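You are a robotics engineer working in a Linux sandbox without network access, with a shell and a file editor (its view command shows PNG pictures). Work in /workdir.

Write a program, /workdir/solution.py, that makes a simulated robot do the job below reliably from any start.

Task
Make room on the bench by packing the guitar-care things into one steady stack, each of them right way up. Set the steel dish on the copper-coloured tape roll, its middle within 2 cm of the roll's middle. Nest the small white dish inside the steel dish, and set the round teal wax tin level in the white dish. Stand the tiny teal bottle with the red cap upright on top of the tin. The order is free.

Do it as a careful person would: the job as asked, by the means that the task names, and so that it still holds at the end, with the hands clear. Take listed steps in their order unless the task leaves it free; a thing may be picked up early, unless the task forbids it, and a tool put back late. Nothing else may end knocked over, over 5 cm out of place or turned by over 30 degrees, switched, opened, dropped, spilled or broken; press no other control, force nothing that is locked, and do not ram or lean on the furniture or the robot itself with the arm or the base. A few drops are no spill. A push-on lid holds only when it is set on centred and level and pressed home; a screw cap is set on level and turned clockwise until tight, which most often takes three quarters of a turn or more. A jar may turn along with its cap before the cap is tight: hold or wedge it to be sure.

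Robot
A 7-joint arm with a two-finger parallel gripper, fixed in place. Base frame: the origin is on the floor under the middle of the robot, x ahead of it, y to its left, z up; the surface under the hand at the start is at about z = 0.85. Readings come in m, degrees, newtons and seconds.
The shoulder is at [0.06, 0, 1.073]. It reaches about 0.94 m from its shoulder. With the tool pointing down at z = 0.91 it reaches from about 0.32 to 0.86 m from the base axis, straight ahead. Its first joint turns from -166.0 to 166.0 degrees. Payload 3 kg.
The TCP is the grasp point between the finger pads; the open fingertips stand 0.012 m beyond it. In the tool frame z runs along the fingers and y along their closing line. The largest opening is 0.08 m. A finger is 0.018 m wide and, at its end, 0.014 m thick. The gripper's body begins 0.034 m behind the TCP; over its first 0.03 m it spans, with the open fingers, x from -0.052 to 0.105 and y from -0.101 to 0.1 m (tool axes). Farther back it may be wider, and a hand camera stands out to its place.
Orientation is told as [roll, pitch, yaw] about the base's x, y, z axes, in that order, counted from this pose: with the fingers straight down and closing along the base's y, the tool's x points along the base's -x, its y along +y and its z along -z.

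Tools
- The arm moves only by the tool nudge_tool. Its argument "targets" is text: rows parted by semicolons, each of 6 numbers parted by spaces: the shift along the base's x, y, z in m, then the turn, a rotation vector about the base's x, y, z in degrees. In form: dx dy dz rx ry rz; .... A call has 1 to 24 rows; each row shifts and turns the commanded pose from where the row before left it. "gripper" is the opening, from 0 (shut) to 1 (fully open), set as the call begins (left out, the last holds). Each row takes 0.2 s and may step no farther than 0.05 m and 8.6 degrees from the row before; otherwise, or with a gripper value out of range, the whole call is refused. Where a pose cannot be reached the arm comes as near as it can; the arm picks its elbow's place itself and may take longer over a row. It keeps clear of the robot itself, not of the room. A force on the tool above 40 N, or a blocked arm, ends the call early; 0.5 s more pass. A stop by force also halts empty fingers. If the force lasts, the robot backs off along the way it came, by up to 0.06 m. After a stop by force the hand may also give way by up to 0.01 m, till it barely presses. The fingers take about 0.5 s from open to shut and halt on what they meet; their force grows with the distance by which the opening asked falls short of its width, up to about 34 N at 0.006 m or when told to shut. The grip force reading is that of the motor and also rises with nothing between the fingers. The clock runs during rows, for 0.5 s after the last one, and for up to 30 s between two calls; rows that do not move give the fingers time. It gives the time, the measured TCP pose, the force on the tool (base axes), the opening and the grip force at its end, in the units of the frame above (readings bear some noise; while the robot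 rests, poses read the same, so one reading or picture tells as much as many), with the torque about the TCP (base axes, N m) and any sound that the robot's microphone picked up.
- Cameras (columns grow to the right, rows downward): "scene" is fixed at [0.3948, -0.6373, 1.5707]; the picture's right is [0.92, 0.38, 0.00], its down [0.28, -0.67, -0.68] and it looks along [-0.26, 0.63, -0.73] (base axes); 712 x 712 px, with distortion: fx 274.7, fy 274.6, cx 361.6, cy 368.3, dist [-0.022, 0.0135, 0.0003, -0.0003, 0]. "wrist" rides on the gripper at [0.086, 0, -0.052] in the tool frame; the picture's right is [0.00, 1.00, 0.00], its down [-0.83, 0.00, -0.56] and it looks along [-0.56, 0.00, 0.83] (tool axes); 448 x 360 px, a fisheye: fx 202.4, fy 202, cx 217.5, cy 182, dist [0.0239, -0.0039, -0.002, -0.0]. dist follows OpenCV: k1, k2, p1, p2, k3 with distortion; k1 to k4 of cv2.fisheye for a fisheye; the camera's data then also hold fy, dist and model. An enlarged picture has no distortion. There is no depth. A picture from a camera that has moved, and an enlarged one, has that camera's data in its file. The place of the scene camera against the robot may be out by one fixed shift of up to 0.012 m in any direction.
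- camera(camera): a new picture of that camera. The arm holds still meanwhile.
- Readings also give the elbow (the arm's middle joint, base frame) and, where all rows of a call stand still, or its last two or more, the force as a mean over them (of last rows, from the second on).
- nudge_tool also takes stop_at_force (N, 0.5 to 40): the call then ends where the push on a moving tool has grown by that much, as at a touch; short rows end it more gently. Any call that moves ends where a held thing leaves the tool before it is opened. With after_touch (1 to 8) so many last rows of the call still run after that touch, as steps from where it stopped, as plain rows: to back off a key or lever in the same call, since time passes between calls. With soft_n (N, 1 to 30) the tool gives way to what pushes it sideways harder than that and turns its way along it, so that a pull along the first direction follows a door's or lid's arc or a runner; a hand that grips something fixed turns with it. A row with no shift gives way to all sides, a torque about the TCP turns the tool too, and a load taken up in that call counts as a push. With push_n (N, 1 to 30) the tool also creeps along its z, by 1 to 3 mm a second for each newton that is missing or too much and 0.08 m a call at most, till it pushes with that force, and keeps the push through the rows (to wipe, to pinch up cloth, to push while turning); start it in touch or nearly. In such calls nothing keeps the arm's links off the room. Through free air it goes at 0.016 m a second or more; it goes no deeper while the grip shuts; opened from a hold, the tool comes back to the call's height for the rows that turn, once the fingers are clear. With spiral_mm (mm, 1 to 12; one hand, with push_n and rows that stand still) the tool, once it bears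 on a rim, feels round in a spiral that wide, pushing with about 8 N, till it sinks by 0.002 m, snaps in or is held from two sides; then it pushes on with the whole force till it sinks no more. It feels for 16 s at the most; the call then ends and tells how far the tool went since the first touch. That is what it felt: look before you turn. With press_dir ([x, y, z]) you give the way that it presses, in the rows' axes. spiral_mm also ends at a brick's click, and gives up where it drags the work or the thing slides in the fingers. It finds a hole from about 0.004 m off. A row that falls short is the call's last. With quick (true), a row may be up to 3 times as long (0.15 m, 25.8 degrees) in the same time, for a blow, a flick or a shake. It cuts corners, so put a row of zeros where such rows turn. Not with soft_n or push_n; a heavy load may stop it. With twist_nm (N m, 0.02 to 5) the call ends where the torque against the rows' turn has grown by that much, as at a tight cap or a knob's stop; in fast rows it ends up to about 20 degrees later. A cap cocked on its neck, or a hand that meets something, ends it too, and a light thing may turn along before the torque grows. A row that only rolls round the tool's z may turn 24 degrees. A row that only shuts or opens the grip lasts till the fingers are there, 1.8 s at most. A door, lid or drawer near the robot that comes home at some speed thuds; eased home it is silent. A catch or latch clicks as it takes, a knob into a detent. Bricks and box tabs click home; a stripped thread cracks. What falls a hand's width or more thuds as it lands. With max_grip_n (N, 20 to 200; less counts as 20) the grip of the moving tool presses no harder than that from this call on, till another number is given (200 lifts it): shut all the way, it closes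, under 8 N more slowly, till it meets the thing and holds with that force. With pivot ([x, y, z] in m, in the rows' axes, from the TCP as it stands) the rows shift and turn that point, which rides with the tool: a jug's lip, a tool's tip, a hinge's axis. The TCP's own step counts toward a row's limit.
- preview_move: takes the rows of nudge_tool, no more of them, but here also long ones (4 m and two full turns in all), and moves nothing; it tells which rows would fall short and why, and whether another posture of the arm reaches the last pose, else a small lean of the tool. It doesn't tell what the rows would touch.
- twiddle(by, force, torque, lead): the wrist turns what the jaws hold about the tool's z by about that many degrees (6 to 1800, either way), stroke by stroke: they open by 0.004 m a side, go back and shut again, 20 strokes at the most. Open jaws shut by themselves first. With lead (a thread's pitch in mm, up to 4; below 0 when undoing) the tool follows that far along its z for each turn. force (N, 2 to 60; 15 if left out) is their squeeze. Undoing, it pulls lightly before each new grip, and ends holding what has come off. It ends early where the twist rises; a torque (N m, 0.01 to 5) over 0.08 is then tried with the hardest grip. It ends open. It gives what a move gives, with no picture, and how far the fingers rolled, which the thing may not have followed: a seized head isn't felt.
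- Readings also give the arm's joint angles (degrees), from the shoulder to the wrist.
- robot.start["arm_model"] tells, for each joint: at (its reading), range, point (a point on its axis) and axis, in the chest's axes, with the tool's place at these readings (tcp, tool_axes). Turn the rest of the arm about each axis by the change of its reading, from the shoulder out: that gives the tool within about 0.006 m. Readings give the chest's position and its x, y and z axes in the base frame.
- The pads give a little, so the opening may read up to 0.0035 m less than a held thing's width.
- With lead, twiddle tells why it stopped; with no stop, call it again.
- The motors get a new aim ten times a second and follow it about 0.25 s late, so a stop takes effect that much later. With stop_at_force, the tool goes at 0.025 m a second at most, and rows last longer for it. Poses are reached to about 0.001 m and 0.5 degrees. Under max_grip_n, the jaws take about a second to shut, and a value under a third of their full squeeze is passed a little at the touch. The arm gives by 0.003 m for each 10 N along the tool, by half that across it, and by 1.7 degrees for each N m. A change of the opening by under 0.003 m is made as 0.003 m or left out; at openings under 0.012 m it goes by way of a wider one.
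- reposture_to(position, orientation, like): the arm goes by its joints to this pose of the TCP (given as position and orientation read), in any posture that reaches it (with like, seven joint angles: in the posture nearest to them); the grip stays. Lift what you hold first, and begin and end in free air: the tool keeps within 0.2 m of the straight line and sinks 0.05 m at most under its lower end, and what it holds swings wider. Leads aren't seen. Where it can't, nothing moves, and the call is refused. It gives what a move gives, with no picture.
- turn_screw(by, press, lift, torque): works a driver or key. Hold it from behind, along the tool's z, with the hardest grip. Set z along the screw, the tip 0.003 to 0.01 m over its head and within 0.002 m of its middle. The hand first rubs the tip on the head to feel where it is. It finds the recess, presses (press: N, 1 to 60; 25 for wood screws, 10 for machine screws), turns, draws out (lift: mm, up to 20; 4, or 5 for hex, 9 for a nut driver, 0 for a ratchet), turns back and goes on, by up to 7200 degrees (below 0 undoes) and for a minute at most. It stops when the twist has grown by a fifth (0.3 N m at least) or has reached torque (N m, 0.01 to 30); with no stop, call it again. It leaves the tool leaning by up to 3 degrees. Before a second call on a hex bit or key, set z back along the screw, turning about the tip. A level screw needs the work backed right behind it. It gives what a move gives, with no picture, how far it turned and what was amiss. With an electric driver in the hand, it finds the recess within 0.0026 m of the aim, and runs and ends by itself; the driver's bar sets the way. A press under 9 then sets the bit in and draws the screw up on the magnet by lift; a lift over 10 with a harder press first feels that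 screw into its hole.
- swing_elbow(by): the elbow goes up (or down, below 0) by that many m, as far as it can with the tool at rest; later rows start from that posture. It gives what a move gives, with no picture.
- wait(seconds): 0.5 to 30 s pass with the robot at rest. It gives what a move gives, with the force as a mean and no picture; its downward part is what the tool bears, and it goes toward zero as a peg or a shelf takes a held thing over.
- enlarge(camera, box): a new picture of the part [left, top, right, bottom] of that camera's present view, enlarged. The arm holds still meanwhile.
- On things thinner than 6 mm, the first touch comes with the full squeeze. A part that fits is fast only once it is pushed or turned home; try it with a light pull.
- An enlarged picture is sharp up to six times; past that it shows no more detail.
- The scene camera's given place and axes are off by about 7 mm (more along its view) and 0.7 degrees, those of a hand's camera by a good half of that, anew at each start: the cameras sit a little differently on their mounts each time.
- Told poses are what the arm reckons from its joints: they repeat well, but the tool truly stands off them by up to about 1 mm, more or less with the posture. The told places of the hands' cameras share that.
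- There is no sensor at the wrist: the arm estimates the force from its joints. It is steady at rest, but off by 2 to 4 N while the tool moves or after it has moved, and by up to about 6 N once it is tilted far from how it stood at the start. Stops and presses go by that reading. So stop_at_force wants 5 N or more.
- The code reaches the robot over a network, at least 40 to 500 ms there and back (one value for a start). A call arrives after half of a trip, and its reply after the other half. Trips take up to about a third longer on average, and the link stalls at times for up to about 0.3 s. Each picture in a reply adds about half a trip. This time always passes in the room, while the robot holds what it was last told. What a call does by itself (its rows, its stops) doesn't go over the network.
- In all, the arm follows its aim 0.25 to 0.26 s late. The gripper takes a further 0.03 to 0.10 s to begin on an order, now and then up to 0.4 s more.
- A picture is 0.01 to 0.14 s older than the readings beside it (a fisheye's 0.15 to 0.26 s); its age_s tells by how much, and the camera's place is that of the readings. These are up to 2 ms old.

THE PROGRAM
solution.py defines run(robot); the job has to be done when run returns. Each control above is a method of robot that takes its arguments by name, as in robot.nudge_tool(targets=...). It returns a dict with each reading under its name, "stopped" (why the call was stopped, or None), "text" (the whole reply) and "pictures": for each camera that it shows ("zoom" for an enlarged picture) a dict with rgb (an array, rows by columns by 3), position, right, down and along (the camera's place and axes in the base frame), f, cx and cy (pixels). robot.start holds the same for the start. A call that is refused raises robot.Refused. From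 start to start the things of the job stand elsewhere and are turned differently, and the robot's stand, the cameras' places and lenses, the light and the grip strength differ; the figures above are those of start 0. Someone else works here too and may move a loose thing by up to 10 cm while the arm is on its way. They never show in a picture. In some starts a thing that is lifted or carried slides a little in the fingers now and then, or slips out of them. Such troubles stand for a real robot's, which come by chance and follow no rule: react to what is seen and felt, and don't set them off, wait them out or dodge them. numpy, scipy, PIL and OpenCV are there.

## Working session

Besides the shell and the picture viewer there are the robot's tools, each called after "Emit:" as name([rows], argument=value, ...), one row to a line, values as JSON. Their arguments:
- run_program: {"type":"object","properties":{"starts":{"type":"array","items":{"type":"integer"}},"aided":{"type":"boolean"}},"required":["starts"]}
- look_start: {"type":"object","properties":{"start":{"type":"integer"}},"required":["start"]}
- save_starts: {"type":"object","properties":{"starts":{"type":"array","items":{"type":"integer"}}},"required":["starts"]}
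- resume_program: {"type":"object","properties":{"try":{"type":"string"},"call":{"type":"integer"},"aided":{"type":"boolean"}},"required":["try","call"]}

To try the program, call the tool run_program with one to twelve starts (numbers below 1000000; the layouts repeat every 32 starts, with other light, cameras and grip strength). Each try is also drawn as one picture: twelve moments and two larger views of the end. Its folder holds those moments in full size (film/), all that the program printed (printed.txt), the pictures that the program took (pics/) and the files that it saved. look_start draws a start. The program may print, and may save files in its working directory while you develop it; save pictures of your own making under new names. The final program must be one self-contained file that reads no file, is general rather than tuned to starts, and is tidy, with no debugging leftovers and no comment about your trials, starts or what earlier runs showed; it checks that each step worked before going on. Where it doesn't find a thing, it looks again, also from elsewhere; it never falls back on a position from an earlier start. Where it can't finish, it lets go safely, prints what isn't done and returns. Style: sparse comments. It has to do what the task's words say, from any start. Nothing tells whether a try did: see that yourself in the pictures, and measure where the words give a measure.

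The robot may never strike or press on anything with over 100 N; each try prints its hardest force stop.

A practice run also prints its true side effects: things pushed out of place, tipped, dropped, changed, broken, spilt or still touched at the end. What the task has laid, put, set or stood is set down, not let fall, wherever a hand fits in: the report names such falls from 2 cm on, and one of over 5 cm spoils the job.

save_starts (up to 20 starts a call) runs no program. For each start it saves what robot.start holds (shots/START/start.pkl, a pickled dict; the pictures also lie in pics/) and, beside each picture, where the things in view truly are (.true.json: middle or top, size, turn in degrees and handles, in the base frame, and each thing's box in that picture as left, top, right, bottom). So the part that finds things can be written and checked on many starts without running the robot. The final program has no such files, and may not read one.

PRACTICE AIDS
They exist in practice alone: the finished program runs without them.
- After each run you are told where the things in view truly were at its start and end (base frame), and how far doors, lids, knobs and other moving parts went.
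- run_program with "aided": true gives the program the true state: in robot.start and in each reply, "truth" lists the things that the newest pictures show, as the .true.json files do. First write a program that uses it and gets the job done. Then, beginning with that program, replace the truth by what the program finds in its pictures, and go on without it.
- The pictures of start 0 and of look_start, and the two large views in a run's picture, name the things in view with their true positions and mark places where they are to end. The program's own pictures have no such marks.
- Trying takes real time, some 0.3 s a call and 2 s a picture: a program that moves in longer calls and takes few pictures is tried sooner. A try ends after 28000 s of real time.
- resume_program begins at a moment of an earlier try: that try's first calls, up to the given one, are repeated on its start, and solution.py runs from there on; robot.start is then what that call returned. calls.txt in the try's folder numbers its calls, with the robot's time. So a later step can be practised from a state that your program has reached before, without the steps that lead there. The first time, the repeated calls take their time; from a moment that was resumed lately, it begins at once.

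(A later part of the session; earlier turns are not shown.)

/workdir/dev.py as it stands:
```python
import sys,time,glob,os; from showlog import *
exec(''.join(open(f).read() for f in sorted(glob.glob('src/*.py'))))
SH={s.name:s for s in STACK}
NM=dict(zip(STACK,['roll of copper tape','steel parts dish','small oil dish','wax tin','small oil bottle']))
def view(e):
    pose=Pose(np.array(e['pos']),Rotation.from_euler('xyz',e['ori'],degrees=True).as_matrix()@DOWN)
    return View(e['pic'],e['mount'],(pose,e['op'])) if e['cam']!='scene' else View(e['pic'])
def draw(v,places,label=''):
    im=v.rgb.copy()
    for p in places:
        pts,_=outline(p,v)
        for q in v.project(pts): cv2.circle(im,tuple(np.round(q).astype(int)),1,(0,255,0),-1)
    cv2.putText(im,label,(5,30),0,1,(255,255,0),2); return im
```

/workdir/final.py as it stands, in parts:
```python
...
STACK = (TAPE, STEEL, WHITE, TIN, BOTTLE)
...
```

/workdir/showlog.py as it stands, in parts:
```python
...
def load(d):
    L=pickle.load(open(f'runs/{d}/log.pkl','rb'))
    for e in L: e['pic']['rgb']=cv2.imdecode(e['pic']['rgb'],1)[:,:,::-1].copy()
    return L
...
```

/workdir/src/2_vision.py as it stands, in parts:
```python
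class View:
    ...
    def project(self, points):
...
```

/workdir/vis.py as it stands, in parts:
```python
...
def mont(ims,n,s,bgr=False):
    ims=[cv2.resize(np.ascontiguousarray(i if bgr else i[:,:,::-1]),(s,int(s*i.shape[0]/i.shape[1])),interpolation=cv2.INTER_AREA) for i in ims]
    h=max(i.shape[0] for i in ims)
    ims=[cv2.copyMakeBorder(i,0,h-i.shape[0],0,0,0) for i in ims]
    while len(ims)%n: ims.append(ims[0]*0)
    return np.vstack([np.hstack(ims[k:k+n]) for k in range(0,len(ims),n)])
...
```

Emit:
run_program(starts=[72,73,74,75], aided=true)

```text
start 72: the program ran to its end; ended at 764 s after 446 calls; force stops 0; side effects: none; picture: runs/016_start72/film.png
truly, at the start (base frame, m): steel parts dish middle [0.359, -0.123, 0.865], turned 56.0 degrees; roll of copper tape middle [0.505, -0.08, 0.862], turned -132.0 degrees; small oil dish middle [0.503, 0.178, 0.864], turned 95.0 degrees; wax tin middle [0.357, 0.158, 0.865], turned 60.0 degrees; small oil bottle middle [0.819, 0.142, 0.878], turned -90.0 degrees; truss rod wrench middle [0.686, 0.044, 0.858], turned -90.0 degrees; grey ruled work mat middle [0.735, -0.1, 0.854], turned -90.0 degrees
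truly, at the end (base frame, m): steel parts dish middle [0.508, -0.08, 0.88], turned -136.0 degrees; roll of copper tape middle [0.505, -0.08, 0.862], turned -132.0 degrees; small oil dish middle [0.511, -0.071, 0.893], turned 119.0 degrees; wax tin middle [0.511, -0.072, 0.9], turned -48.0 degrees; small oil bottle middle [0.512, -0.071, 0.938], turned -159.0 degrees; truss rod wrench middle [0.686, 0.044, 0.858], turned -90.0 degrees; grey ruled work mat middle [0.735, -0.1, 0.854], turned -90.0 degrees; electric guitar middle [0.752, -0.009, 0.885], turned -90.0 degrees; stained rag middle [0.678, 0.196, 0.88], its own corners [[0.661, 0.288, 0.854], [0.627, 0.116, 0.855], [0.7, 0.107, 0.857], [0.728, 0.256, 0.853]], 71% lying open; neck rest middle [0.75, 0.152, 0.877], turned -90.0 degrees
truly, parts that move: low e tuning key turns from 0 (shut) to 360 (open) degrees: 0 at the start, 0 to 0 on the way, 0 at the end; a string tuning key turns from 0 (shut) to 360 (open) degrees: 0 at the start, 0 to 0 on the way, 0 at the end; d string tuning key turns from 0 (shut) to 360 (open) degrees: 0 at the start, 0 to 0 on the way, 0 at the end; felt polishing wheel turns from 0 (shut) to 360 (open) degrees: -0 at the start, -0 to -0 on the way, -0 at the end; fan rotor turns from 0 (shut) to 360 (open) degrees: -0 at the start, -0 to -0 on the way, -0 at the end; fan head turns from -20 (shut) to 20 (open) degrees: 0 at the start, 0 to 0 on the way, 0 at the end; rotary tool switch slides from 0 (shut) to 8 (open) mm: 0 at the start, 0 to 0 on the way, 0 at the end
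Setback: forced slip; Setback: forced slip; Setback: the white dish isn't in the fingers; Setback: forced slip; Setback: the wax tin isn't in the fingers; Setback: the wax tin isn't in the fingers; Setback: the hand meets something on its way to the wax tin; Setback: the hand meets something on its way to the wax tin; Setback: the hand meets something on its way to the wax tin; Setback: the wax tin isn't in the fingers; Setback: forced slip; Setback: the oil bottle has to be taken another way; The stack is complete.; forced ('steel dish', 'near', 0.019864011226518406); found steel dish tilt 0 z 0.881 (true (0, 0.88)); forced ('white dish', 'near', 0.04489797047547696); found white dish tilt 164 z 0.936 (true (0, 0.909)); found white dish tilt 1 z 0.893 (true (0, 0.893)); forced ('wax tin', 'near', 0.016390773537162822); found wax tin tilt 136 z 0.909 (true (46, 0.91)); found wax tin tilt 157 z 0.926 (true (45, 0.91)); found wax tin tilt 177 z 0.901 (true (4, 0.9)); found wax tin tilt 177 z 0.901 (true (4, 0.9)); found wax tin tilt 177 z 0.901 (true (4, 0.9)); found wax tin tilt 5 z 0.899 (true (4, 0.9)); found wax tin tilt 4 z 0.899 (true (4, 0.9)); forced ('oil bottle', 'near', 0.05763501724930273); found oil bottle tilt 89 z 0.860 (true (90, 0.862)); found oil bottle tilt 89 z 0.861 (true (90, 0.862))
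cpu 121 [([0.505, -0.08, 0.862], 0), ([0.508, -0.08, 0.88], 0), ([0.511, -0.071, 0.893], 0), ([0.511, -0.072, 0.9], 1), ([0.512, -0.071, 0.938], 1)]

start 73: the program ran to its end; ended at 1093 s after 724 calls; force stops 3, the hardest at 40 N; side effects: oil dish broken; picture: runs/016_start73/film.png
truly, at the start (base frame, m): steel parts dish middle [0.432, 0.386, 0.865], turned 103.0 degrees; roll of copper tape middle [0.712, 0.425, 0.862], turned -83.0 degrees; small oil dish middle [0.164, 0.357, 0.864], turned -60.0 degrees; wax tin middle [0.247, 0.334, 0.865], turned -177.0 degrees; small oil bottle middle [0.108, 0.819, 0.878], turned 0.0 degrees; stained rag middle [0.054, 0.678, 0.88], its own corners [[-0.038, 0.661, 0.854], [0.134, 0.627, 0.855], [0.143, 0.7, 0.857], [-0.006, 0.728, 0.853]], 71% lying open
truly, at the end (base frame, m): steel parts dish middle [0.72, 0.473, 0.88], turned 95.0 degrees; roll of copper tape middle [0.715, 0.468, 0.862], turned -110.0 degrees; small oil dish middle [2.959, 7.748, -60.011], turned -125.0 degrees; wax tin middle [0.247, 0.334, 0.865], turned -177.0 degrees; small oil bottle middle [0.108, 0.819, 0.878], turned 0.0 degrees
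truly, parts that move: low e tuning key turns from 0 (shut) to 360 (open) degrees: 0 at the start, 0 to 0 on the way, 0 at the end; a string tuning key turns from 0 (shut) to 360 (open) degrees: 0 at the start, 0 to 0 on the way, 0 at the end; d string tuning key turns from 0 (shut) to 360 (open) degrees: 0 at the start, 0 to 0 on the way, 0 at the end; fan rotor turns from 0 (shut) to 360 (open) degrees: -0 at the start, -0 to -0 on the way, -0 at the end; fan head turns from -20 (shut) to 20 (open) degrees: 0 at the start, 0 to 0 on the way, 0 at the end; rotary tool switch slides from 0 (shut) to 8 (open) mm: 0 at the start, 0 to 0 on the way, 0 at the end; felt polishing wheel turns from 0 (shut) to 360 (open) degrees: -0 at the start, -0 to -0 on the way, -0 at the end
a thing aside: stopped in row 5: the force on ; While setting a thing aside: stopped in row 5: the force on ; While setting a thing aside: stopped in row 5: the force on ; Setback: stopped in row 6: the held thing left the tool; the; Setback: the hand meets something on its way to the white di; Setback: the white dish is no longer where it was; Setback: the hand meets something on its way to the white di; Setback: the white dish is no longer where it was; Setback: the white dish is no longer where it was; Setback: the white dish is no longer where it was; Setback: the white dish is no longer where it was; Setback: the white dish is no longer where it was; Setback: the hand meets something on its way to the white di; Setback: the white dish isn't in the fingers; Setback: the hand meets something on its way to the white di; Setback: the white dish is no longer where it was; Setback: the white dish isn't in the fingers; Setback: the white dish is no longer where it was; Setback: the white dish is no longer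 where it was; Setback: no pose of the hand is within reach; Setback: no pose of the hand is within reach; Not stacked: white dish, wax tin, oil bottle.; forced ('steel dish', 'near', 0.030611405651064433); found steel dish tilt 17 z 0.880 (true (18, 0.885)); forced ('white dish', 'near', 0.058452919160453934); found white dish tilt 179 z 0.867 (true (180, 0.864)); found white dish tilt 152 z 0.895 (true (140, -60.011)); found white dish tilt 158 z 0.900 (true (140, -60.011)); found white dish tilt 19 z 0.868 (true (140, -60.011)); found white dish tilt 143 z 0.894 (true (140, -60.011)); found white dish tilt 142 z 0.892 (true (140, -60.011)); found white dish tilt 146 z 0.890 (true (140, -60.011)); found white dish tilt 148 z 0.894 (true (140, -60.011)); found white dish tilt 151 z 0.894 (true (140, -60.011)); found white dish tilt 172 z 0.894 (true (140, -60.011)); found white dish tilt 164 z 0.904 (true (140, -60.011)); found white dish tilt 18 z 0.874 (true (140, -60.011)); found white dish tilt 143 z 0.892 (true (140, -60.011)); found white dish tilt 158 z 0.882 (true (140, -60.011)); found white dish tilt 159 z 0.889 (true (140, -60.011)); found white dish tilt 15 z 0.863 (true (140, -60.011)); found white dish tilt 33 z 0.872 (true (140, -60.011)); found white dish tilt 31 z 0.868 (true (140, -60.011))
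cpu 315 [([0.715, 0.468, 0.862], 0), ([0.72, 0.473, 0.88], 0), ([2.959, 7.748, -60.011], 140), ([0.247, 0.334, 0.865], 0), ([0.108, 0.819, 0.878], 0)]

start 74: the program ran to its end; ended at 1115 s after 671 calls; force stops 1, the hardest at 40 N; side effects: wax tin tipped; oil dish tipped; picture: runs/016_start74/film.png
truly, at the start (base frame, m): steel parts dish middle [0.42, 0.023, 0.865], turned -33.0 degrees; roll of copper tape middle [0.542, -0.072, 0.862], turned 100.0 degrees; small oil dish middle [0.376, 0.27, 0.864], turned 142.0 degrees; wax tin middle [0.328, 0.165, 0.865], turned -6.0 degrees; small oil bottle middle [0.479, 0.609, 0.878], turned -45.0 degrees; white plug adapter middle [0.707, -0.141, 0.875], turned -45.0 degrees
truly, at the end (base frame, m): steel parts dish middle [0.543, -0.082, 0.88], turned -70.0 degrees; roll of copper tape middle [0.542, -0.075, 0.862], turned 100.0 degrees; small oil dish middle [0.231, 0.375, 0.879], turned 60.0 degrees; wax tin middle [0.33, 0.171, 0.874], turned -79.0 degrees; small oil bottle middle [0.479, 0.609, 0.878], turned -45.0 degrees; white plug adapter middle [0.707, -0.141, 0.875], turned -45.0 degrees; cross screwdriver middle [0.857, -0.098, 0.865], turned -43.0 degrees; neck plate middle [0.916, -0.046, 0.854], turned -33.0 degrees; electric guitar middle [0.538, 0.454, 0.885], turned -45.0 degrees
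truly, parts that move: pickup selector lever turns from -30 (shut) to 30 (open) degrees: 0 at the start, 0 to 0 on the way, 0 at the end; rotary tool switch slides from 0 (shut) to 8 (open) mm: 0 at the start, 0 to 0 on the way, 0 at the end; bass knob turns from 0 (shut) to 300 (open) degrees: 0 at the start, 0 to 0 on the way, 0 at the end; felt polishing wheel turns from 0 (shut) to 360 (open) degrees: -0 at the start, -0 to -0 on the way, -0 at the end; treble knob turns from 0 (shut) to 300 (open) degrees: 0 at the start, 0 to 0 on the way, 0 at the end; low e tuning key turns from 0 (shut) to 360 (open) degrees: 0 at the start, 0 to 0 on the way, 0 at the end; a string tuning key turns from 0 (shut) to 360 (open) degrees: 0 at the start, 0 to 0 on the way, 0 at the end; fan rotor turns from 0 (shut) to 360 (open) degrees: -0 at the start, -0 to -0 on the way, -0 at the end
Setback: forced slip; Setback: forced slip; Setback: the white dish isn't in the fingers; Setback: the stack is no longer as it was; Setback: forced slip; Setback: the hand meets something on its way to the wax tin; Setback: the hand meets something on its way to the wax tin; Setback: the wax tin is no longer where it was; Setback: the hand meets something on its way to the wax tin; Setback: the wax tin is no longer where it was; Setback: the hand meets something on its way to the wax tin; Setback: the wax tin is no longer where it was; Setback: the wax tin isn't in the fingers; Setback: the wax tin isn't in the fingers; Setback: the wax tin isn't in the fingers; Setback: the wax tin has to be taken another way; While setting a thing aside: stopped in row 5: the force on ; Setback: the stack is no longer as it was; Setback: the hand meets something on its way to the white di; Setback: the hand meets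 something on its way to the white di; Setback: the white dish is nowhere to be seen; Setback: the hand meets something on its way to the white di; Not stacked: white dish, wax tin, oil bottle.; forced ('steel dish', 'near', 0.025556404411015178); found steel dish tilt 1 z 0.880 (true (0, 0.88)); forced ('white dish', 'near', 0.04718288582372327); found white dish tilt 178 z 0.935 (true (0, 0.909)); found white dish tilt 53 z 0.881 (true (53, 0.879)); forced ('wax tin', 'near', 0.017481868845155075); found wax tin tilt 149 z 0.905 (true (90, 0.907)); found wax tin tilt 154 z 0.907 (true (90, 0.907)); found wax tin tilt 145 z 0.916 (true (90, 0.907)); found wax tin tilt 148 z 0.902 (true (90, 0.907)); found wax tin tilt 154 z 0.905 (true (90, 0.907)); found wax tin tilt 146 z 0.905 (true (90, 0.907)); found wax tin tilt 150 z 0.947 (true (90, 0.907)); found wax tin tilt 153 z 0.905 (true (90, 0.907)); found wax tin tilt 154 z 0.941 (true (90, 0.907)); found wax tin tilt 152 z 0.907 (true (90, 0.907)); found wax tin tilt 160 z 0.917 (true (90, 0.907)); found wax tin tilt 92 z 0.871 (true (90, 0.874)); found white dish tilt 28 z 0.868 (true (74, 0.879)); found white dish tilt 28 z 0.868 (true (74, 0.879)); found white dish tilt 22 z 0.869 (true (74, 0.879))
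cpu 244 [([0.542, -0.075, 0.862], 0), ([0.543, -0.082, 0.88], 0), ([0.231, 0.375, 0.879], 74), ([0.33, 0.171, 0.874], 90), ([0.479, 0.609, 0.878], 0)]

start 75: the program ran to its end; ended at 279 s after 175 calls; force stops 0; side effects: wax tin tipped; wax tin was dropped, not set down; picture: runs/016_start75/film.png
truly, at the start (base frame, m): steel parts dish middle [0.474, 0.107, 0.865], turned -13.0 degrees; roll of copper tape middle [0.58, -0.02, 0.862], turned 18.0 degrees; small oil dish middle [0.243, 0.306, 0.864], turned 139.0 degrees; wax tin middle [0.353, 0.367, 0.865], turned -173.0 degrees; small oil bottle middle [0.479, 0.68, 0.878], turned -45.0 degrees; electric guitar middle [0.538, 0.525, 0.885], turned -45.0 degrees; white plug adapter middle [0.707, -0.071, 0.875], turned -45.0 degrees
truly, at the end (base frame, m): steel parts dish middle [0.581, -0.017, 0.88], turned -144.0 degrees; roll of copper tape middle [0.58, -0.02, 0.862], turned 18.0 degrees; small oil dish middle [0.581, -0.019, 0.893], turned 39.0 degrees; wax tin middle [0.492, 0.118, 0.865], turned -30.0 degrees; small oil bottle middle [0.479, 0.68, 0.878], turned -45.0 degrees; electric guitar middle [0.538, 0.525, 0.885], turned -45.0 degrees
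truly, parts that move: bass knob turns from 0 (shut) to 300 (open) degrees: 0 at the start, 0 to 0 on the way, 0 at the end; low e tuning key turns from 0 (shut) to 360 (open) degrees: 0 at the start, 0 to 0 on the way, 0 at the end; felt polishing wheel turns from 0 (shut) to 360 (open) degrees: -0 at the start, -0 to -0 on the way, -0 at the end; rotary tool switch slides from 0 (shut) to 8 (open) mm: 0 at the start, 0 to 0 on the way, 0 at the end
Setback: forced slip; Setback: forced slip; Setback: forced slip; Setback: no pose of the hand is within reach; Setback: no pose of the hand is within reach; Not stacked: wax tin, oil bottle.; forced ('steel dish', 'near', 0.02875254568850244); found steel dish tilt 1 z 0.880 (true (0, 0.88)); forced ('white dish', 'near', 0.04359008627413899); found white dish tilt 21 z 0.902 (true (21, 0.902)); forced ('wax tin', 'near', 0.06572493535178636); found wax tin tilt 177 z 0.864 (true (180, 0.865)); found wax tin tilt 177 z 0.864 (true (180, 0.865))
cpu 44 [([0.58, -0.02, 0.862], 0), ([0.581, -0.017, 0.88], 0), ([0.581, -0.019, 0.893], 0), ([0.492, 0.118, 0.865], 180), ([0.479, 0.68, 0.878], 0)]
```

```bash
cd /workdir; cut -c1-215 runs/016_start73/trace.txt | awk '/found|FORCED/{n++} n>=2' | grep -vE "^(easiest|plan_grasp|survey)" | sed -n 8,75p | sed 's/q \[.*el [0-9.]*//'
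```

```text
add_next
find steel dish
look_near steel dish [0.722, 0.382, 0.949] 
  #48 72.7   [0.493, 0.2501, 1.15] [0.1, 0.0, 29.8] op 0.0 F [-1.0, 1.1, -0.4]    
  #49 73.7   [0.4932, 0.2502, 1.1497] [0.1, 0.1, 29.8] op 0.0 F [-1.0, 1.1, -0.4]    
    fit steel dish pic 18 sup 0.74 foot [0.704, 0.4137, 0.8652] tilt 17.5 d [-13.7, -6.3, 15.2] ERR [5.0, 1.8, -5.4] 18
  #53 77.5   [0.4498, 0.225, 1.1494] [-0.4, 0.0, 29.8] op 0.0 F [0.0, -0.5, -1.3]    
  #55 79.2   [0.5183, 0.2062, 1.1498] [0.5, 0.0, 30.0] op 0.0 F [-0.7, -0.1, -0.5]    
search_fallen  steel dish 
    fit steel dish pic 22 sup 0.72 foot [0.7017, 0.4129, 0.868] tilt 17.0 d [-10.3, -12.0, 3.0] ERR [2.6, 0.9, -2.6] 18
  pose [0.7112, 0.3705, 0.9004] [-34.1, 10.8, 15.2, 0.0] cost 1.45
  #58 84.0  {'gripp': 0.32499999999999996} [0.518, 0.2063, 1.1497] [0.4, 0.0, 30.0] op 0.0261 F [-0.7, -0.1, -0.7]    
  #59 86.8   [0.7326, 0.3521, 1.0096] [10.8, 15.4, -3.0] op 0.0261 F [0.6, -0.5, 0.0]    
  #60 87.8   [0.7339, 0.3518, 0.9864] [11.2, 14.8, -2.9] op 0.0261 F [-0.3, -0.3, -1.4]    
    fit steel dish pic 23 sup 0.70 foot [0.6994, 0.4115, 0.8691] tilt 17.9 d [-4.6, -2.2, 3.9] ERR [0.6, -0.5, -1.6] 18
  #62 92.6  {'stop_': 12} [0.7136, 0.3629, 0.9318] [11.1, 14.9, -2.9] op 0.0261 F [-0.4, -0.5, -0.2]    
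  #63 93.6  {'stop_': 12} [0.7145, 0.3618, 0.933] [10.8, 15.5, -3.5] op 0.0261 F [-1.6, -0.5, -1.6]    
    fit steel dish pic 24 sup 0.77 foot [0.6989, 0.411, 0.8699] tilt 17.8 d [-0.5, -0.5, 0.9] ERR [0.0, -0.9, -0.7] 18
  #65 95.5  {'stop_': 12} [0.7111, 0.3634, 0.9238] [11.1, 15.0, -2.8] op 0.0261 F [-0.3, -1.5, -0.5]    
take  
  #66 97.2  {'stop_': 7} [0.7062, 0.3675, 0.9057] [11.1, 15.0, -2.8] op 0.0261 F [0.2, 0.6, -0.6]    
  #67 98.4  {'gripp': 0.0} [0.7069, 0.3678, 0.9064] [11.5, 15.1, -3.0] op 0.0035 F [3.0, -0.3, 1.2]    
lift
  #68 99.7   [0.7058, 0.3681, 0.9453] [10.9, 14.9, -2.9] op 0.0035 F [-0.2, -0.1, -4.3]    
put 
  pose [0.7362, 0.3833, 0.8957] [0.5, 20.5, -0.3, 0.0] cost 0.28
  #69 101.6   [0.7368, 0.383, 0.9382] [20.9, -0.3, 29.7] op 0.0035 F [-0.9, -0.9, -4.8]    
    fit steel dish pic 25 sup 0.77 foot [0.7124, 0.4241, 0.9067] tilt 1.4 d [-0.2, -0.8, -1.1] ERR [0.1, 0.3, -0.2] 2
    fit tape roll pic 25 sup 0.90 foot [0.7104, 0.4169, 0.8501] tilt 0.1 d [-1.6, -8.0, 0.1] ERR [-0.6, -0.0, 0.6] 0
  #71 103.4   [0.735, 0.3759, 0.939] [22.1, 0.3, 30.2] op 0.0035 F [-1.1, 0.3, -4.9]    
    fit steel dish pic 26 sup 0.75 foot [0.71, 0.417, 0.9084] tilt 0.1 d [0.3, -0.2, -0.2] ERR [-0.0, 1.0, -0.6] 0
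    fit tape roll pic 26 sup 0.92 foot [0.7102, 0.4169, 0.85] tilt 0.1 d [-0.2, -0.0, 0.0] ERR [-0.8, -0.1, 0.5] 0
  #73 105.6   [0.7355, 0.3754, 0.9143] [22.0, 0.7, 29.9] op 0.0035 F [-1.1, -1.6, -4.6]    
  #74 107.6  {'stop_': 5} [0.7347, 0.3756, 0.8949] [22.1, 0.5, 30.0] op 0.0035 F [-0.6, 0.7, -3.3]  stopped in row 7: the force on the tool changed by as much a  
    fit steel dish pic 27 sup 0.72 foot [0.7101, 0.4171, 0.8641] tilt 0.1 d [0.3, 0.4, -0.1] ERR [0.1, 1.1, -0.8] 0
release
  #76 109.3  {'gripp': 0.25} [0.7349, 0.3755, 0.895] [22.1, 0.5, 29.9] op 0.0203 F [-0.3, 0.9, -1.8]    
  #77 111.0   [0.7418, 0.364, 0.9272] [22.1, 0.5, 29.9] op 0.0203 F [-0.6, -1.2, -1.4]    
  #78 112.2   [0.7418, 0.364, 0.9624] [22.1, 0.5, 29.9] op 0.0203 F [-0.4, -0.3, -2.4]    
    fit steel dish pic 28 sup 0.79 foot [0.7098, 0.4162, 0.8647] tilt 0.2 d [-0.4, -0.7, -0.3] ERR [-0.2, 0.2, -0.3] 0
add_next
find white dish
look_near white dish [0.168, 0.356, 0.85] 
  #80 116.0   [0.742, 0.3645, 1.0098] [22.1, 0.5, 29.9] op 0.0203 F [-0.8, -1.2, -0.5]    
  #81 117.8   [0.5889, 0.2829, 1.01] [22.1, 0.5, 29.9] op 0.0203 F [-1.0, -1.9, -1.0]    
  #82 121.1   [0.1559, 0.3146, 1.1503] [-0.1, 0.1, 73.3] op 0.0203 F [0.4, -0.1, -0.5]    
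  #83 122.1   [0.1564, 0.3157, 1.1501] [0.0, 0.1, 73.2] op 0.0203 F [-1.3, 0.7, 0.0]    
  #84 123.2   [0.1556, 0.3159, 1.15] [0.0, 0.1, 72.7] op 0.0203 F [-0.8, -0.4, -0.4]    
    fit white dish pic 30 sup 0.80 foot [0.1633, 0.3567, 0.8506] tilt 0.3 d [-0.7, 0.7, 0.6] ERR [-0.8, -0.2, 1.1] 0
  #88 126.2   [0.1699, 0.3642, 1.1496] [0.0, 0.2, 72.7] op 0.0203 F [-1.1, -0.4, -0.5]    
  #90 127.9   [0.1078, 0.3302, 1.1505] [-0.1, -0.1, 72.7] op 0.0203 F [-0.2, -0.8, -0.4]    
  pose [0.1633, 0.3567, 0.8826] [16.1, 0.0, 0.0, 0.0] cost 0.27
  #92 132.5  {'gripp': 1.0} [0.1078, 0.3302, 1.1505] [-0.1, -0.1, 72.7] op 0.08 F [-0.3, -1.0, -0.3]    
  #93 134.2   [0.1632, 0.3562, 1.0099] [0.1, 0.0, 89.9] op 0.08 F [-0.1, -0.3, -0.9]    
  #94 135.2   [0.1632, 0.357, 0.9723] [0.0, -0.1, 89.9] op 0.08 F [0.2, 1.8, -0.1]    
    fit white dish pic 34 sup 0.79 foot [0.1638, 0.3567, 0.8503] tilt 0.6 d [0.6, -0.0, -0.4] ERR [-0.2, -0.2, 0.8] 0
  #96 139.2  {'stop_': 12} [0.1639, 0.3566, 0.9128] [0.0, 0.0, 90.4] op 0.08 F [-0.8, 0.5, 1.0]    
    fit white dish pic 35 sup 0.83 foot [0.1638, 0.3563, 0.8502] tilt 0.4 d [-0.0, -0.4, -0.1] ERR [-0.2, -0.6, 0.7] 0
  #98 141.1  {'stop_': 12} [0.1637, 0.3565, 0.9019] [0.0, 0.0, 89.9] op 0.08 F [-0.7, 0.7, -0.5]    
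take  
  #99 142.8  {'stop_': 7} [0.1636, 0.3559, 0.8821] [0.0, 0.0, 89.9] op 0.08 F [0.1, 0.2, -0.2]    
  #100 144.5  {'gripp': 0.0} [0.1635, 0.3559, 0.8823] [0.1, 0.0, 89.9] op 0.0659 F [-0.5, 0.0, 0.1]    
lift
  #101 146.0   [0.1637, 0.3562, 0.94] [0.1, 0.0, 89.9] op 0.0659 F [-0.5, -0.2, -1.2]    
put 
  pose [0.7092, 0.4159, 0.9111] [17.4, 0.2, -0.4, 0.0] cost 0.01
  #102 150.1   [0.6519, 0.4086, 0.9406] [0.2, -0.3, 52.3] op 0.0659 F [-1.1, -0.1, -1.0]    
  #103 151.1  {'gripp': 1} [0.6604, 0.4099, 0.9401] [0.1, -0.3, 51.7] op 0.08 F [0.2, -1.1, -0.9]    
```

```bash
cd /workdir; cut -c1-235 runs/016_start73/trace.txt | awk '/#103 /{n++} n>=1' | grep -vE "^(easiest|plan_grasp|survey)" | sed -n 12,85p | sed 's/q \[.*el [0-9.]*//'
```

```text
  #108 158.3   [0.4722, 0.2817, 1.1497] [0.2, -0.2, 34.4] op 0.0 F [-1.6, -0.5, -1.6]    
  #109 159.4   [0.474, 0.282, 1.1502] [-0.1, 0.3, 34.4] op 0.0 F [-0.8, -0.5, -0.1]    
    fit white dish pic 37 sup 0.36 foot [0.5724, 0.385, 0.835] tilt 0.7 d [3.8, 5.2, -15.0] ERR [-5.8, -6.0, -14.5] 180
    fit white dish pic 38 sup 0.32 foot [0.7099, 0.4118, 0.8574] tilt 8.5 d [-2.7, 6.0, 7.4] ERR [132.8, 18.9, 7.8] 180
    fit white dish pic 39 sup 0.16 foot [0.6618, 0.3303, 0.8516] tilt 4.7 d [-4.8, 0.5, 1.6] ERR [84.1, -59.6, 2.0] 180
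  #115 166.6   [0.4319, 0.2534, 1.1502] [-0.1, 0.3, 34.4] op 0.0 F [-0.2, -0.1, -1.1]    
  #117 168.4   [0.5027, 0.2406, 1.1495] [-0.1, 0.3, 34.4] op 0.0 F [-0.3, 0.8, -1.6]    
search_fallen  white dish 
    fit white dish pic 43 sup 0.99 foot [0.5779, 0.3898, 0.8816] tilt 179.4 d [-0.1, -0.1, 0.1] ERR [-0.2, -1.3, 3.1] 180
    fit white dish pic 44 sup 0.18 foot [0.712, 0.41, 0.8797] tilt 3.1 d [2.2, -6.2, 0.7] ERR [133.2, 19.3, 30.1] 180
  pose [0.5747, 0.3889, 0.8675] [156.9, 0.3, 29.4, 0.0] cost 2.71
  #121 175.0  {'gripp': 1.0} [0.5025, 0.2406, 1.1496] [-0.1, 0.3, 34.4] op 0.08 F [-0.3, 0.8, -1.6]    
  #122 180.3   [0.5312, 0.3788, 1.0109] [0.4, 29.3, -166.2] op 0.08 F [-1.4, 0.3, 0.2]    
  #123 181.5   [0.5316, 0.3788, 0.9454] [0.3, 29.4, -165.7] op 0.08 F [-1.7, 0.8, 0.1]    
    fit white dish pic 45 sup 0.98 foot [0.5783, 0.3907, 0.8803] tilt 179.7 d [0.4, 0.8, -1.3] ERR [0.3, -0.4, 1.8] 180
  #125 185.4  {'stop_': 12} [0.5606, 0.386, 0.8925] [0.3, 29.3, -165.7] op 0.08 F [-0.6, 0.4, -0.4]    
    fit white dish pic 46 sup 0.96 foot [0.5786, 0.3907, 0.8812] tilt 179.7 d [0.3, -0.0, 0.9] ERR [0.5, -0.4, 2.7] 180
  #127 187.3  {'stop_': 12} [0.566, 0.3879, 0.885] [0.3, 29.4, -166.2] op 0.08 F [-0.6, 0.7, -0.2]    
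take  
  #128 188.9  {'stop_': 7} [0.5748, 0.3896, 0.8663] [0.7, 29.7, -165.6] op 0.08 F [-1.4, 0.2, -1.1]    
  #129 190.7  {'gripp': 0.0} [0.5752, 0.3898, 0.8668] [0.7, 29.8, -165.6] op 0.0644 F [-0.8, 0.0, 1.2]    
lift
  #130 192.5   [0.575, 0.3901, 0.9476] [0.6, 29.8, -165.6] op 0.0644 F [-1.6, 0.8, -1.4]    
put 
Setback: the white dish has to be taken another way
recover
  #131 193.6  {'gripp': 0.0} [0.575, 0.3901, 0.9476] [0.6, 29.8, -165.6] op 0.0644 F [-1.5, 0.8, -1.3]    
park
  pose [0.4312, 0.3857, 0.8874] [73.9, -1.3, -59.9, 0.0] cost 2.63
  #132 194.8   [0.5752, 0.3901, 0.9672] [0.6, 29.8, -165.6] op 0.0644 F [-0.4, 0.2, 0.1]    
  #133 198.8   [0.4315, 0.3852, 0.9673] [-2.0, -59.9, 120.7] op 0.0636 F [-0.6, -1.7, -2.8]    
  #134 200.5   [0.4307, 0.3857, 0.9092] [-1.5, -59.9, 120.9] op 0.0636 F [-2.0, -1.1, -1.6]  stopped in row 5: the force on the tool passed its limit at   
While setting a thing aside: stopped in row 5: the force on the tool passed its limit at 40 N (the readings are from after the stop); the commanded pose is now the measured one
  #135 201.5  {'gripp': 0.0} [0.4314, 0.3855, 0.9087] [-1.4, -60.0, 120.7] op 0.0636 F [-0.7, -0.4, -1.7]    
park
  pose [0.4312, 0.3857, 0.8874] [73.9, -1.3, -59.9, 0.0] cost 2.63
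  #136 203.1   [0.4312, 0.3851, 0.9673] [-1.4, -60.2, 120.7] op 0.0636 F [0.6, -1.8, -3.5]    
  #137 204.2   [0.4315, 0.3863, 0.9672] [-2.0, -59.7, 121.3] op 0.0636 F [0.0, -0.6, -2.7]    
  #138 205.8   [0.4308, 0.3851, 0.9085] [-2.1, -59.5, 120.9] op 0.0636 F [-0.9, -2.2, -0.7]  stopped in row 5: the force on the tool passed its limit at   
While setting a thing aside: stopped in row 5: the force on the tool passed its limit at 40 N (the readings are from after the stop); the commanded pose is now the measured one
  #139 206.9  {'gripp': 0.0} [0.4312, 0.3853, 0.9081] [-2.2, -59.8, 121.0] op 0.0636 F [-1.2, -0.6, -0.1]    
park
  pose [0.4312, 0.3857, 0.8874] [73.9, -1.3, -59.9, 0.0] cost 2.63
  #140 208.4   [0.4307, 0.3856, 0.9677] [-2.1, -59.8, 121.0] op 0.0636 F [-0.8, -2.3, -2.4]    
  #141 209.4   [0.4319, 0.3853, 0.9673] [-2.1, -59.8, 121.0] op 0.0636 F [-0.1, -2.7, -3.1]    
  #142 211.1   [0.4304, 0.3858, 0.9093] [-2.2, -59.4, 121.2] op 0.0636 F [-2.1, -1.2, 0.4]  stopped in row 5: the force on the tool passed its limit at   
While setting a thing aside: stopped in row 5: the force on the tool passed its limit at 40 N (the readings are from after the stop); the commanded pose is now the measured one
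  #143 212.7   [0.443, 0.3631, 0.9231] [-2.1, -59.9, 121.2] op 0.0636 F [-0.2, -1.9, -3.0]    
  #144 214.2   [0.4429, 0.3626, 1.0109] [-2.2, -59.9, 121.2] op 0.0636 F [-1.1, -2.1, -2.8]    
add_next
find white dish
look_near white dish [0.43, 0.386, 0.909] 
  #145 218.1   [0.3988, 0.3537, 1.1499] [0.1, 0.2, 46.2] op 0.0605 F [-0.8, -0.4, -1.7]    
  #146 219.2   [0.3988, 0.3537, 1.1499] [0.1, 0.2, 46.2] op 0.0605 F [-0.7, -0.5, -1.7]    
  #149 221.6   [0.3651, 0.3177, 1.1497] [-0.2, -0.4, 46.2] op 0.0605 F [-0.2, 0.2, -0.5]    
  #151 223.5   [0.4346, 0.319, 1.1501] [0.4, 0.4, 45.9] op 0.0605 F [0.3, -0.6, -1.7]    
search_fallen  white dish 
look_near white dish [0.466, 0.114, 0.85] 
  #154 229.0   [0.4217, 0.1011, 1.1499] [0.2, 0.1, 16.0] op 0.0605 F [0.1, 0.2, -2.4]    
  #155 230.0   [0.4231, 0.1027, 1.1495] [-0.2, 0.0, 15.6] op 0.0605 F [-0.4, 0.4, -1.2]    
    fit white dish pic 53 sup 0.26 foot [0.5023, 0.2241, 0.8413] tilt 3.4 d [0.3, -15.9, -8.7] ERR [79.4, 122.2, -284.3] 154
  #159 234.1   [0.4714, 0.116, 1.1499] [-0.2, 0.0, 15.7] op 0.0605 F [-0.7, 0.6, -2.8]    
  #161 235.9   [0.4096, 0.1506, 1.1498] [-0.2, 0.0, 15.6] op 0.0605 F [-0.9, -1.1, -1.7]    
search_fallen  white dish 
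look_near white dish [0.052, 0.75, 0.85] 
  #163 241.3   [0.0547, 0.5011, 1.1496] [0.0, 0.0, 90.5] op 0.0562 F [-0.6, -0.9, -0.6]    
  #164 242.4   [0.055, 0.499, 1.1501] [-0.1, 0.1, 90.4] op 0.0562 F [-0.3, 0.6, -2.1]    
  #165 243.4   [0.0545, 0.5003, 1.1498] [0.0, 0.1, 90.9] op 0.0562 F [-0.4, -0.6, -1.8]    
    fit white dish pic 58 sup 0.14 foot [-0.0121, 0.6984, 0.8551] tilt 4.2 d [9.9, -1.6, 5.1] ERR [-66.4, 198.4, -263.5] 156
    fit white dish pic 59 sup 0.15 foot [0.1179, 0.7049, 0.8445] tilt 5.6 d [-16.1, -1.1, -5.5] ERR [64.7, 204.7, -274.0] 156
    fit white dish pic 60 sup 0.25 foot [0.0997, 0.6388, 0.8555] tilt 4.9 d [-8.3, -13.2, 5.5] ERR [45.4, 141.0, -263.1] 156
  #171 250.4   [0.0553, 0.4504, 1.1499] [0.0, 0.0, 90.9] op 0.0562 F [1.3, -0.1, -1.9]    
  #173 252.3   [0.105, 0.501, 1.1497] [0.0, -0.1, 90.8] op 0.0562 F [-1.3, 0.4, -2.3]    
search_fallen  white dish 
```

```bash
cd /workdir; cat > tsurv.py <<'E'
from dev import *
def surveys(d):
    L=load(d); out=[]; i=0
    while i<len(L):
        if 'survey' in L[i]:
            nxt=[f for e in L[i+3:i+5] for f in e.get('fits',[])]
            out.append((i,L[i:i+3],nxt)); i+=3
        else: i+=1
    return L,out
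if __name__=='__main__':
    for d in sys.argv[1:]:
        L,S=surveys(d); last=None
        for i,es,nxt in S:
            T=es[-1]['truth']; n=len(es[0]['stack'])
            if n==0 or n>4: continue
            t=T.get(NM[STACK[n]])
            key=(n,t and t['tilt'],t and tuple(np.round(t['centre'],2)))
            if t and key!=last and (t['tilt']>3 or t['centre'][2]>0.88): print(d,i,STACK[n].name,t['tilt'],t['centre'])
            last=key
E
python3 tsurv.py 016_start7{2,3,4,5}; python3 - <<'E'
from dev import *
print(load('016_start75')[-1]['truth']['wax tin'])
E
```

```text
016_start72 37 white dish 0 [0.506, -0.038, 0.909]
016_start72 48 white dish 0 [0.506, -0.066, 0.893]
016_start72 67 wax tin 46 [0.505, -0.076, 0.91]
016_start72 76 wax tin 45 [0.505, -0.075, 0.91]
016_start72 85 wax tin 4 [0.505, -0.069, 0.9]
016_start72 94 wax tin 4 [0.507, -0.07, 0.9]
016_start72 142 oil bottle 90 [0.534, -0.003, 0.862]
016_start72 153 oil bottle 90 [0.501, 0.177, 0.862]
016_start73 19 steel dish 18 [0.703, 0.414, 0.885]
016_start73 40 white dish 180 [0.578, 0.391, 0.864]
016_start73 48 white dish 155 [0.434, 0.318, 1.141]
016_start73 54 white dish 154 [0.408, 0.15, 1.14]
016_start73 61 white dish 156 [0.104, 0.5, 1.133]
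016_start73 71 white dish 149 [0.509, 0.227, 1.132]
016_start73 77 white dish 149 [0.176, 0.323, 1.131]
016_start73 83 white dish 148 [0.519, 0.206, 1.131]
016_start73 92 white dish 140 [2.959, 7.748, -60.011]
016_start74 36 white dish 0 [0.523, -0.03, 0.909]
016_start74 47 white dish 53 [0.502, -0.009, 0.879]
016_start74 82 wax tin 90 [0.543, -0.075, 0.907]
016_start74 134 wax tin 90 [0.543, -0.074, 0.907]
016_start74 169 wax tin 90 [0.539, -0.097, 0.907]
016_start74 178 wax tin 90 [0.372, 0.117, 0.874]
016_start74 203 white dish 74 [0.231, 0.375, 0.879]
016_start75 35 white dish 21 [0.567, -0.003, 0.902]
016_start75 54 wax tin 180 [0.492, 0.118, 0.865]
{'name': 'wax tin', 'centre': [0.492, 0.118, 0.865], 'size': [0.048, 0.048, 0.03], 'yaw': -30.0, 'tilt': 180, 'foot_top_z': [0.85, 0.88]}
```

```bash
cd /workdir; python3 - <<'E'
from dev import *
ims=[]
for d,i in (('72',37),('72',67),('72',85),('73',40),('74',47),('74',82),('74',178),('74',203),('75',35),('75',54)):
    L=load('016_start'+d); e=L[i]; v=view(e); n=len(e['stack']); t=L[i+2]['truth'][NM[STACK[n]]]
    c=v.project(np.array(t['centre'])); h=70
    im=cv2.getRectSubPix(v.rgb,(2*h,2*h),tuple(map(float,c))); im=cv2.resize(im,(300,300),interpolation=cv2.INTER_CUBIC); cv2.putText(im,f'{d} {i} t{t["tilt"]}',(3,18),0,0.6,(255,255,0),2); ims.append(im)
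cv2.imwrite('v/m.png',mont(ims,5,300))
E
```

```text
(no output)
```

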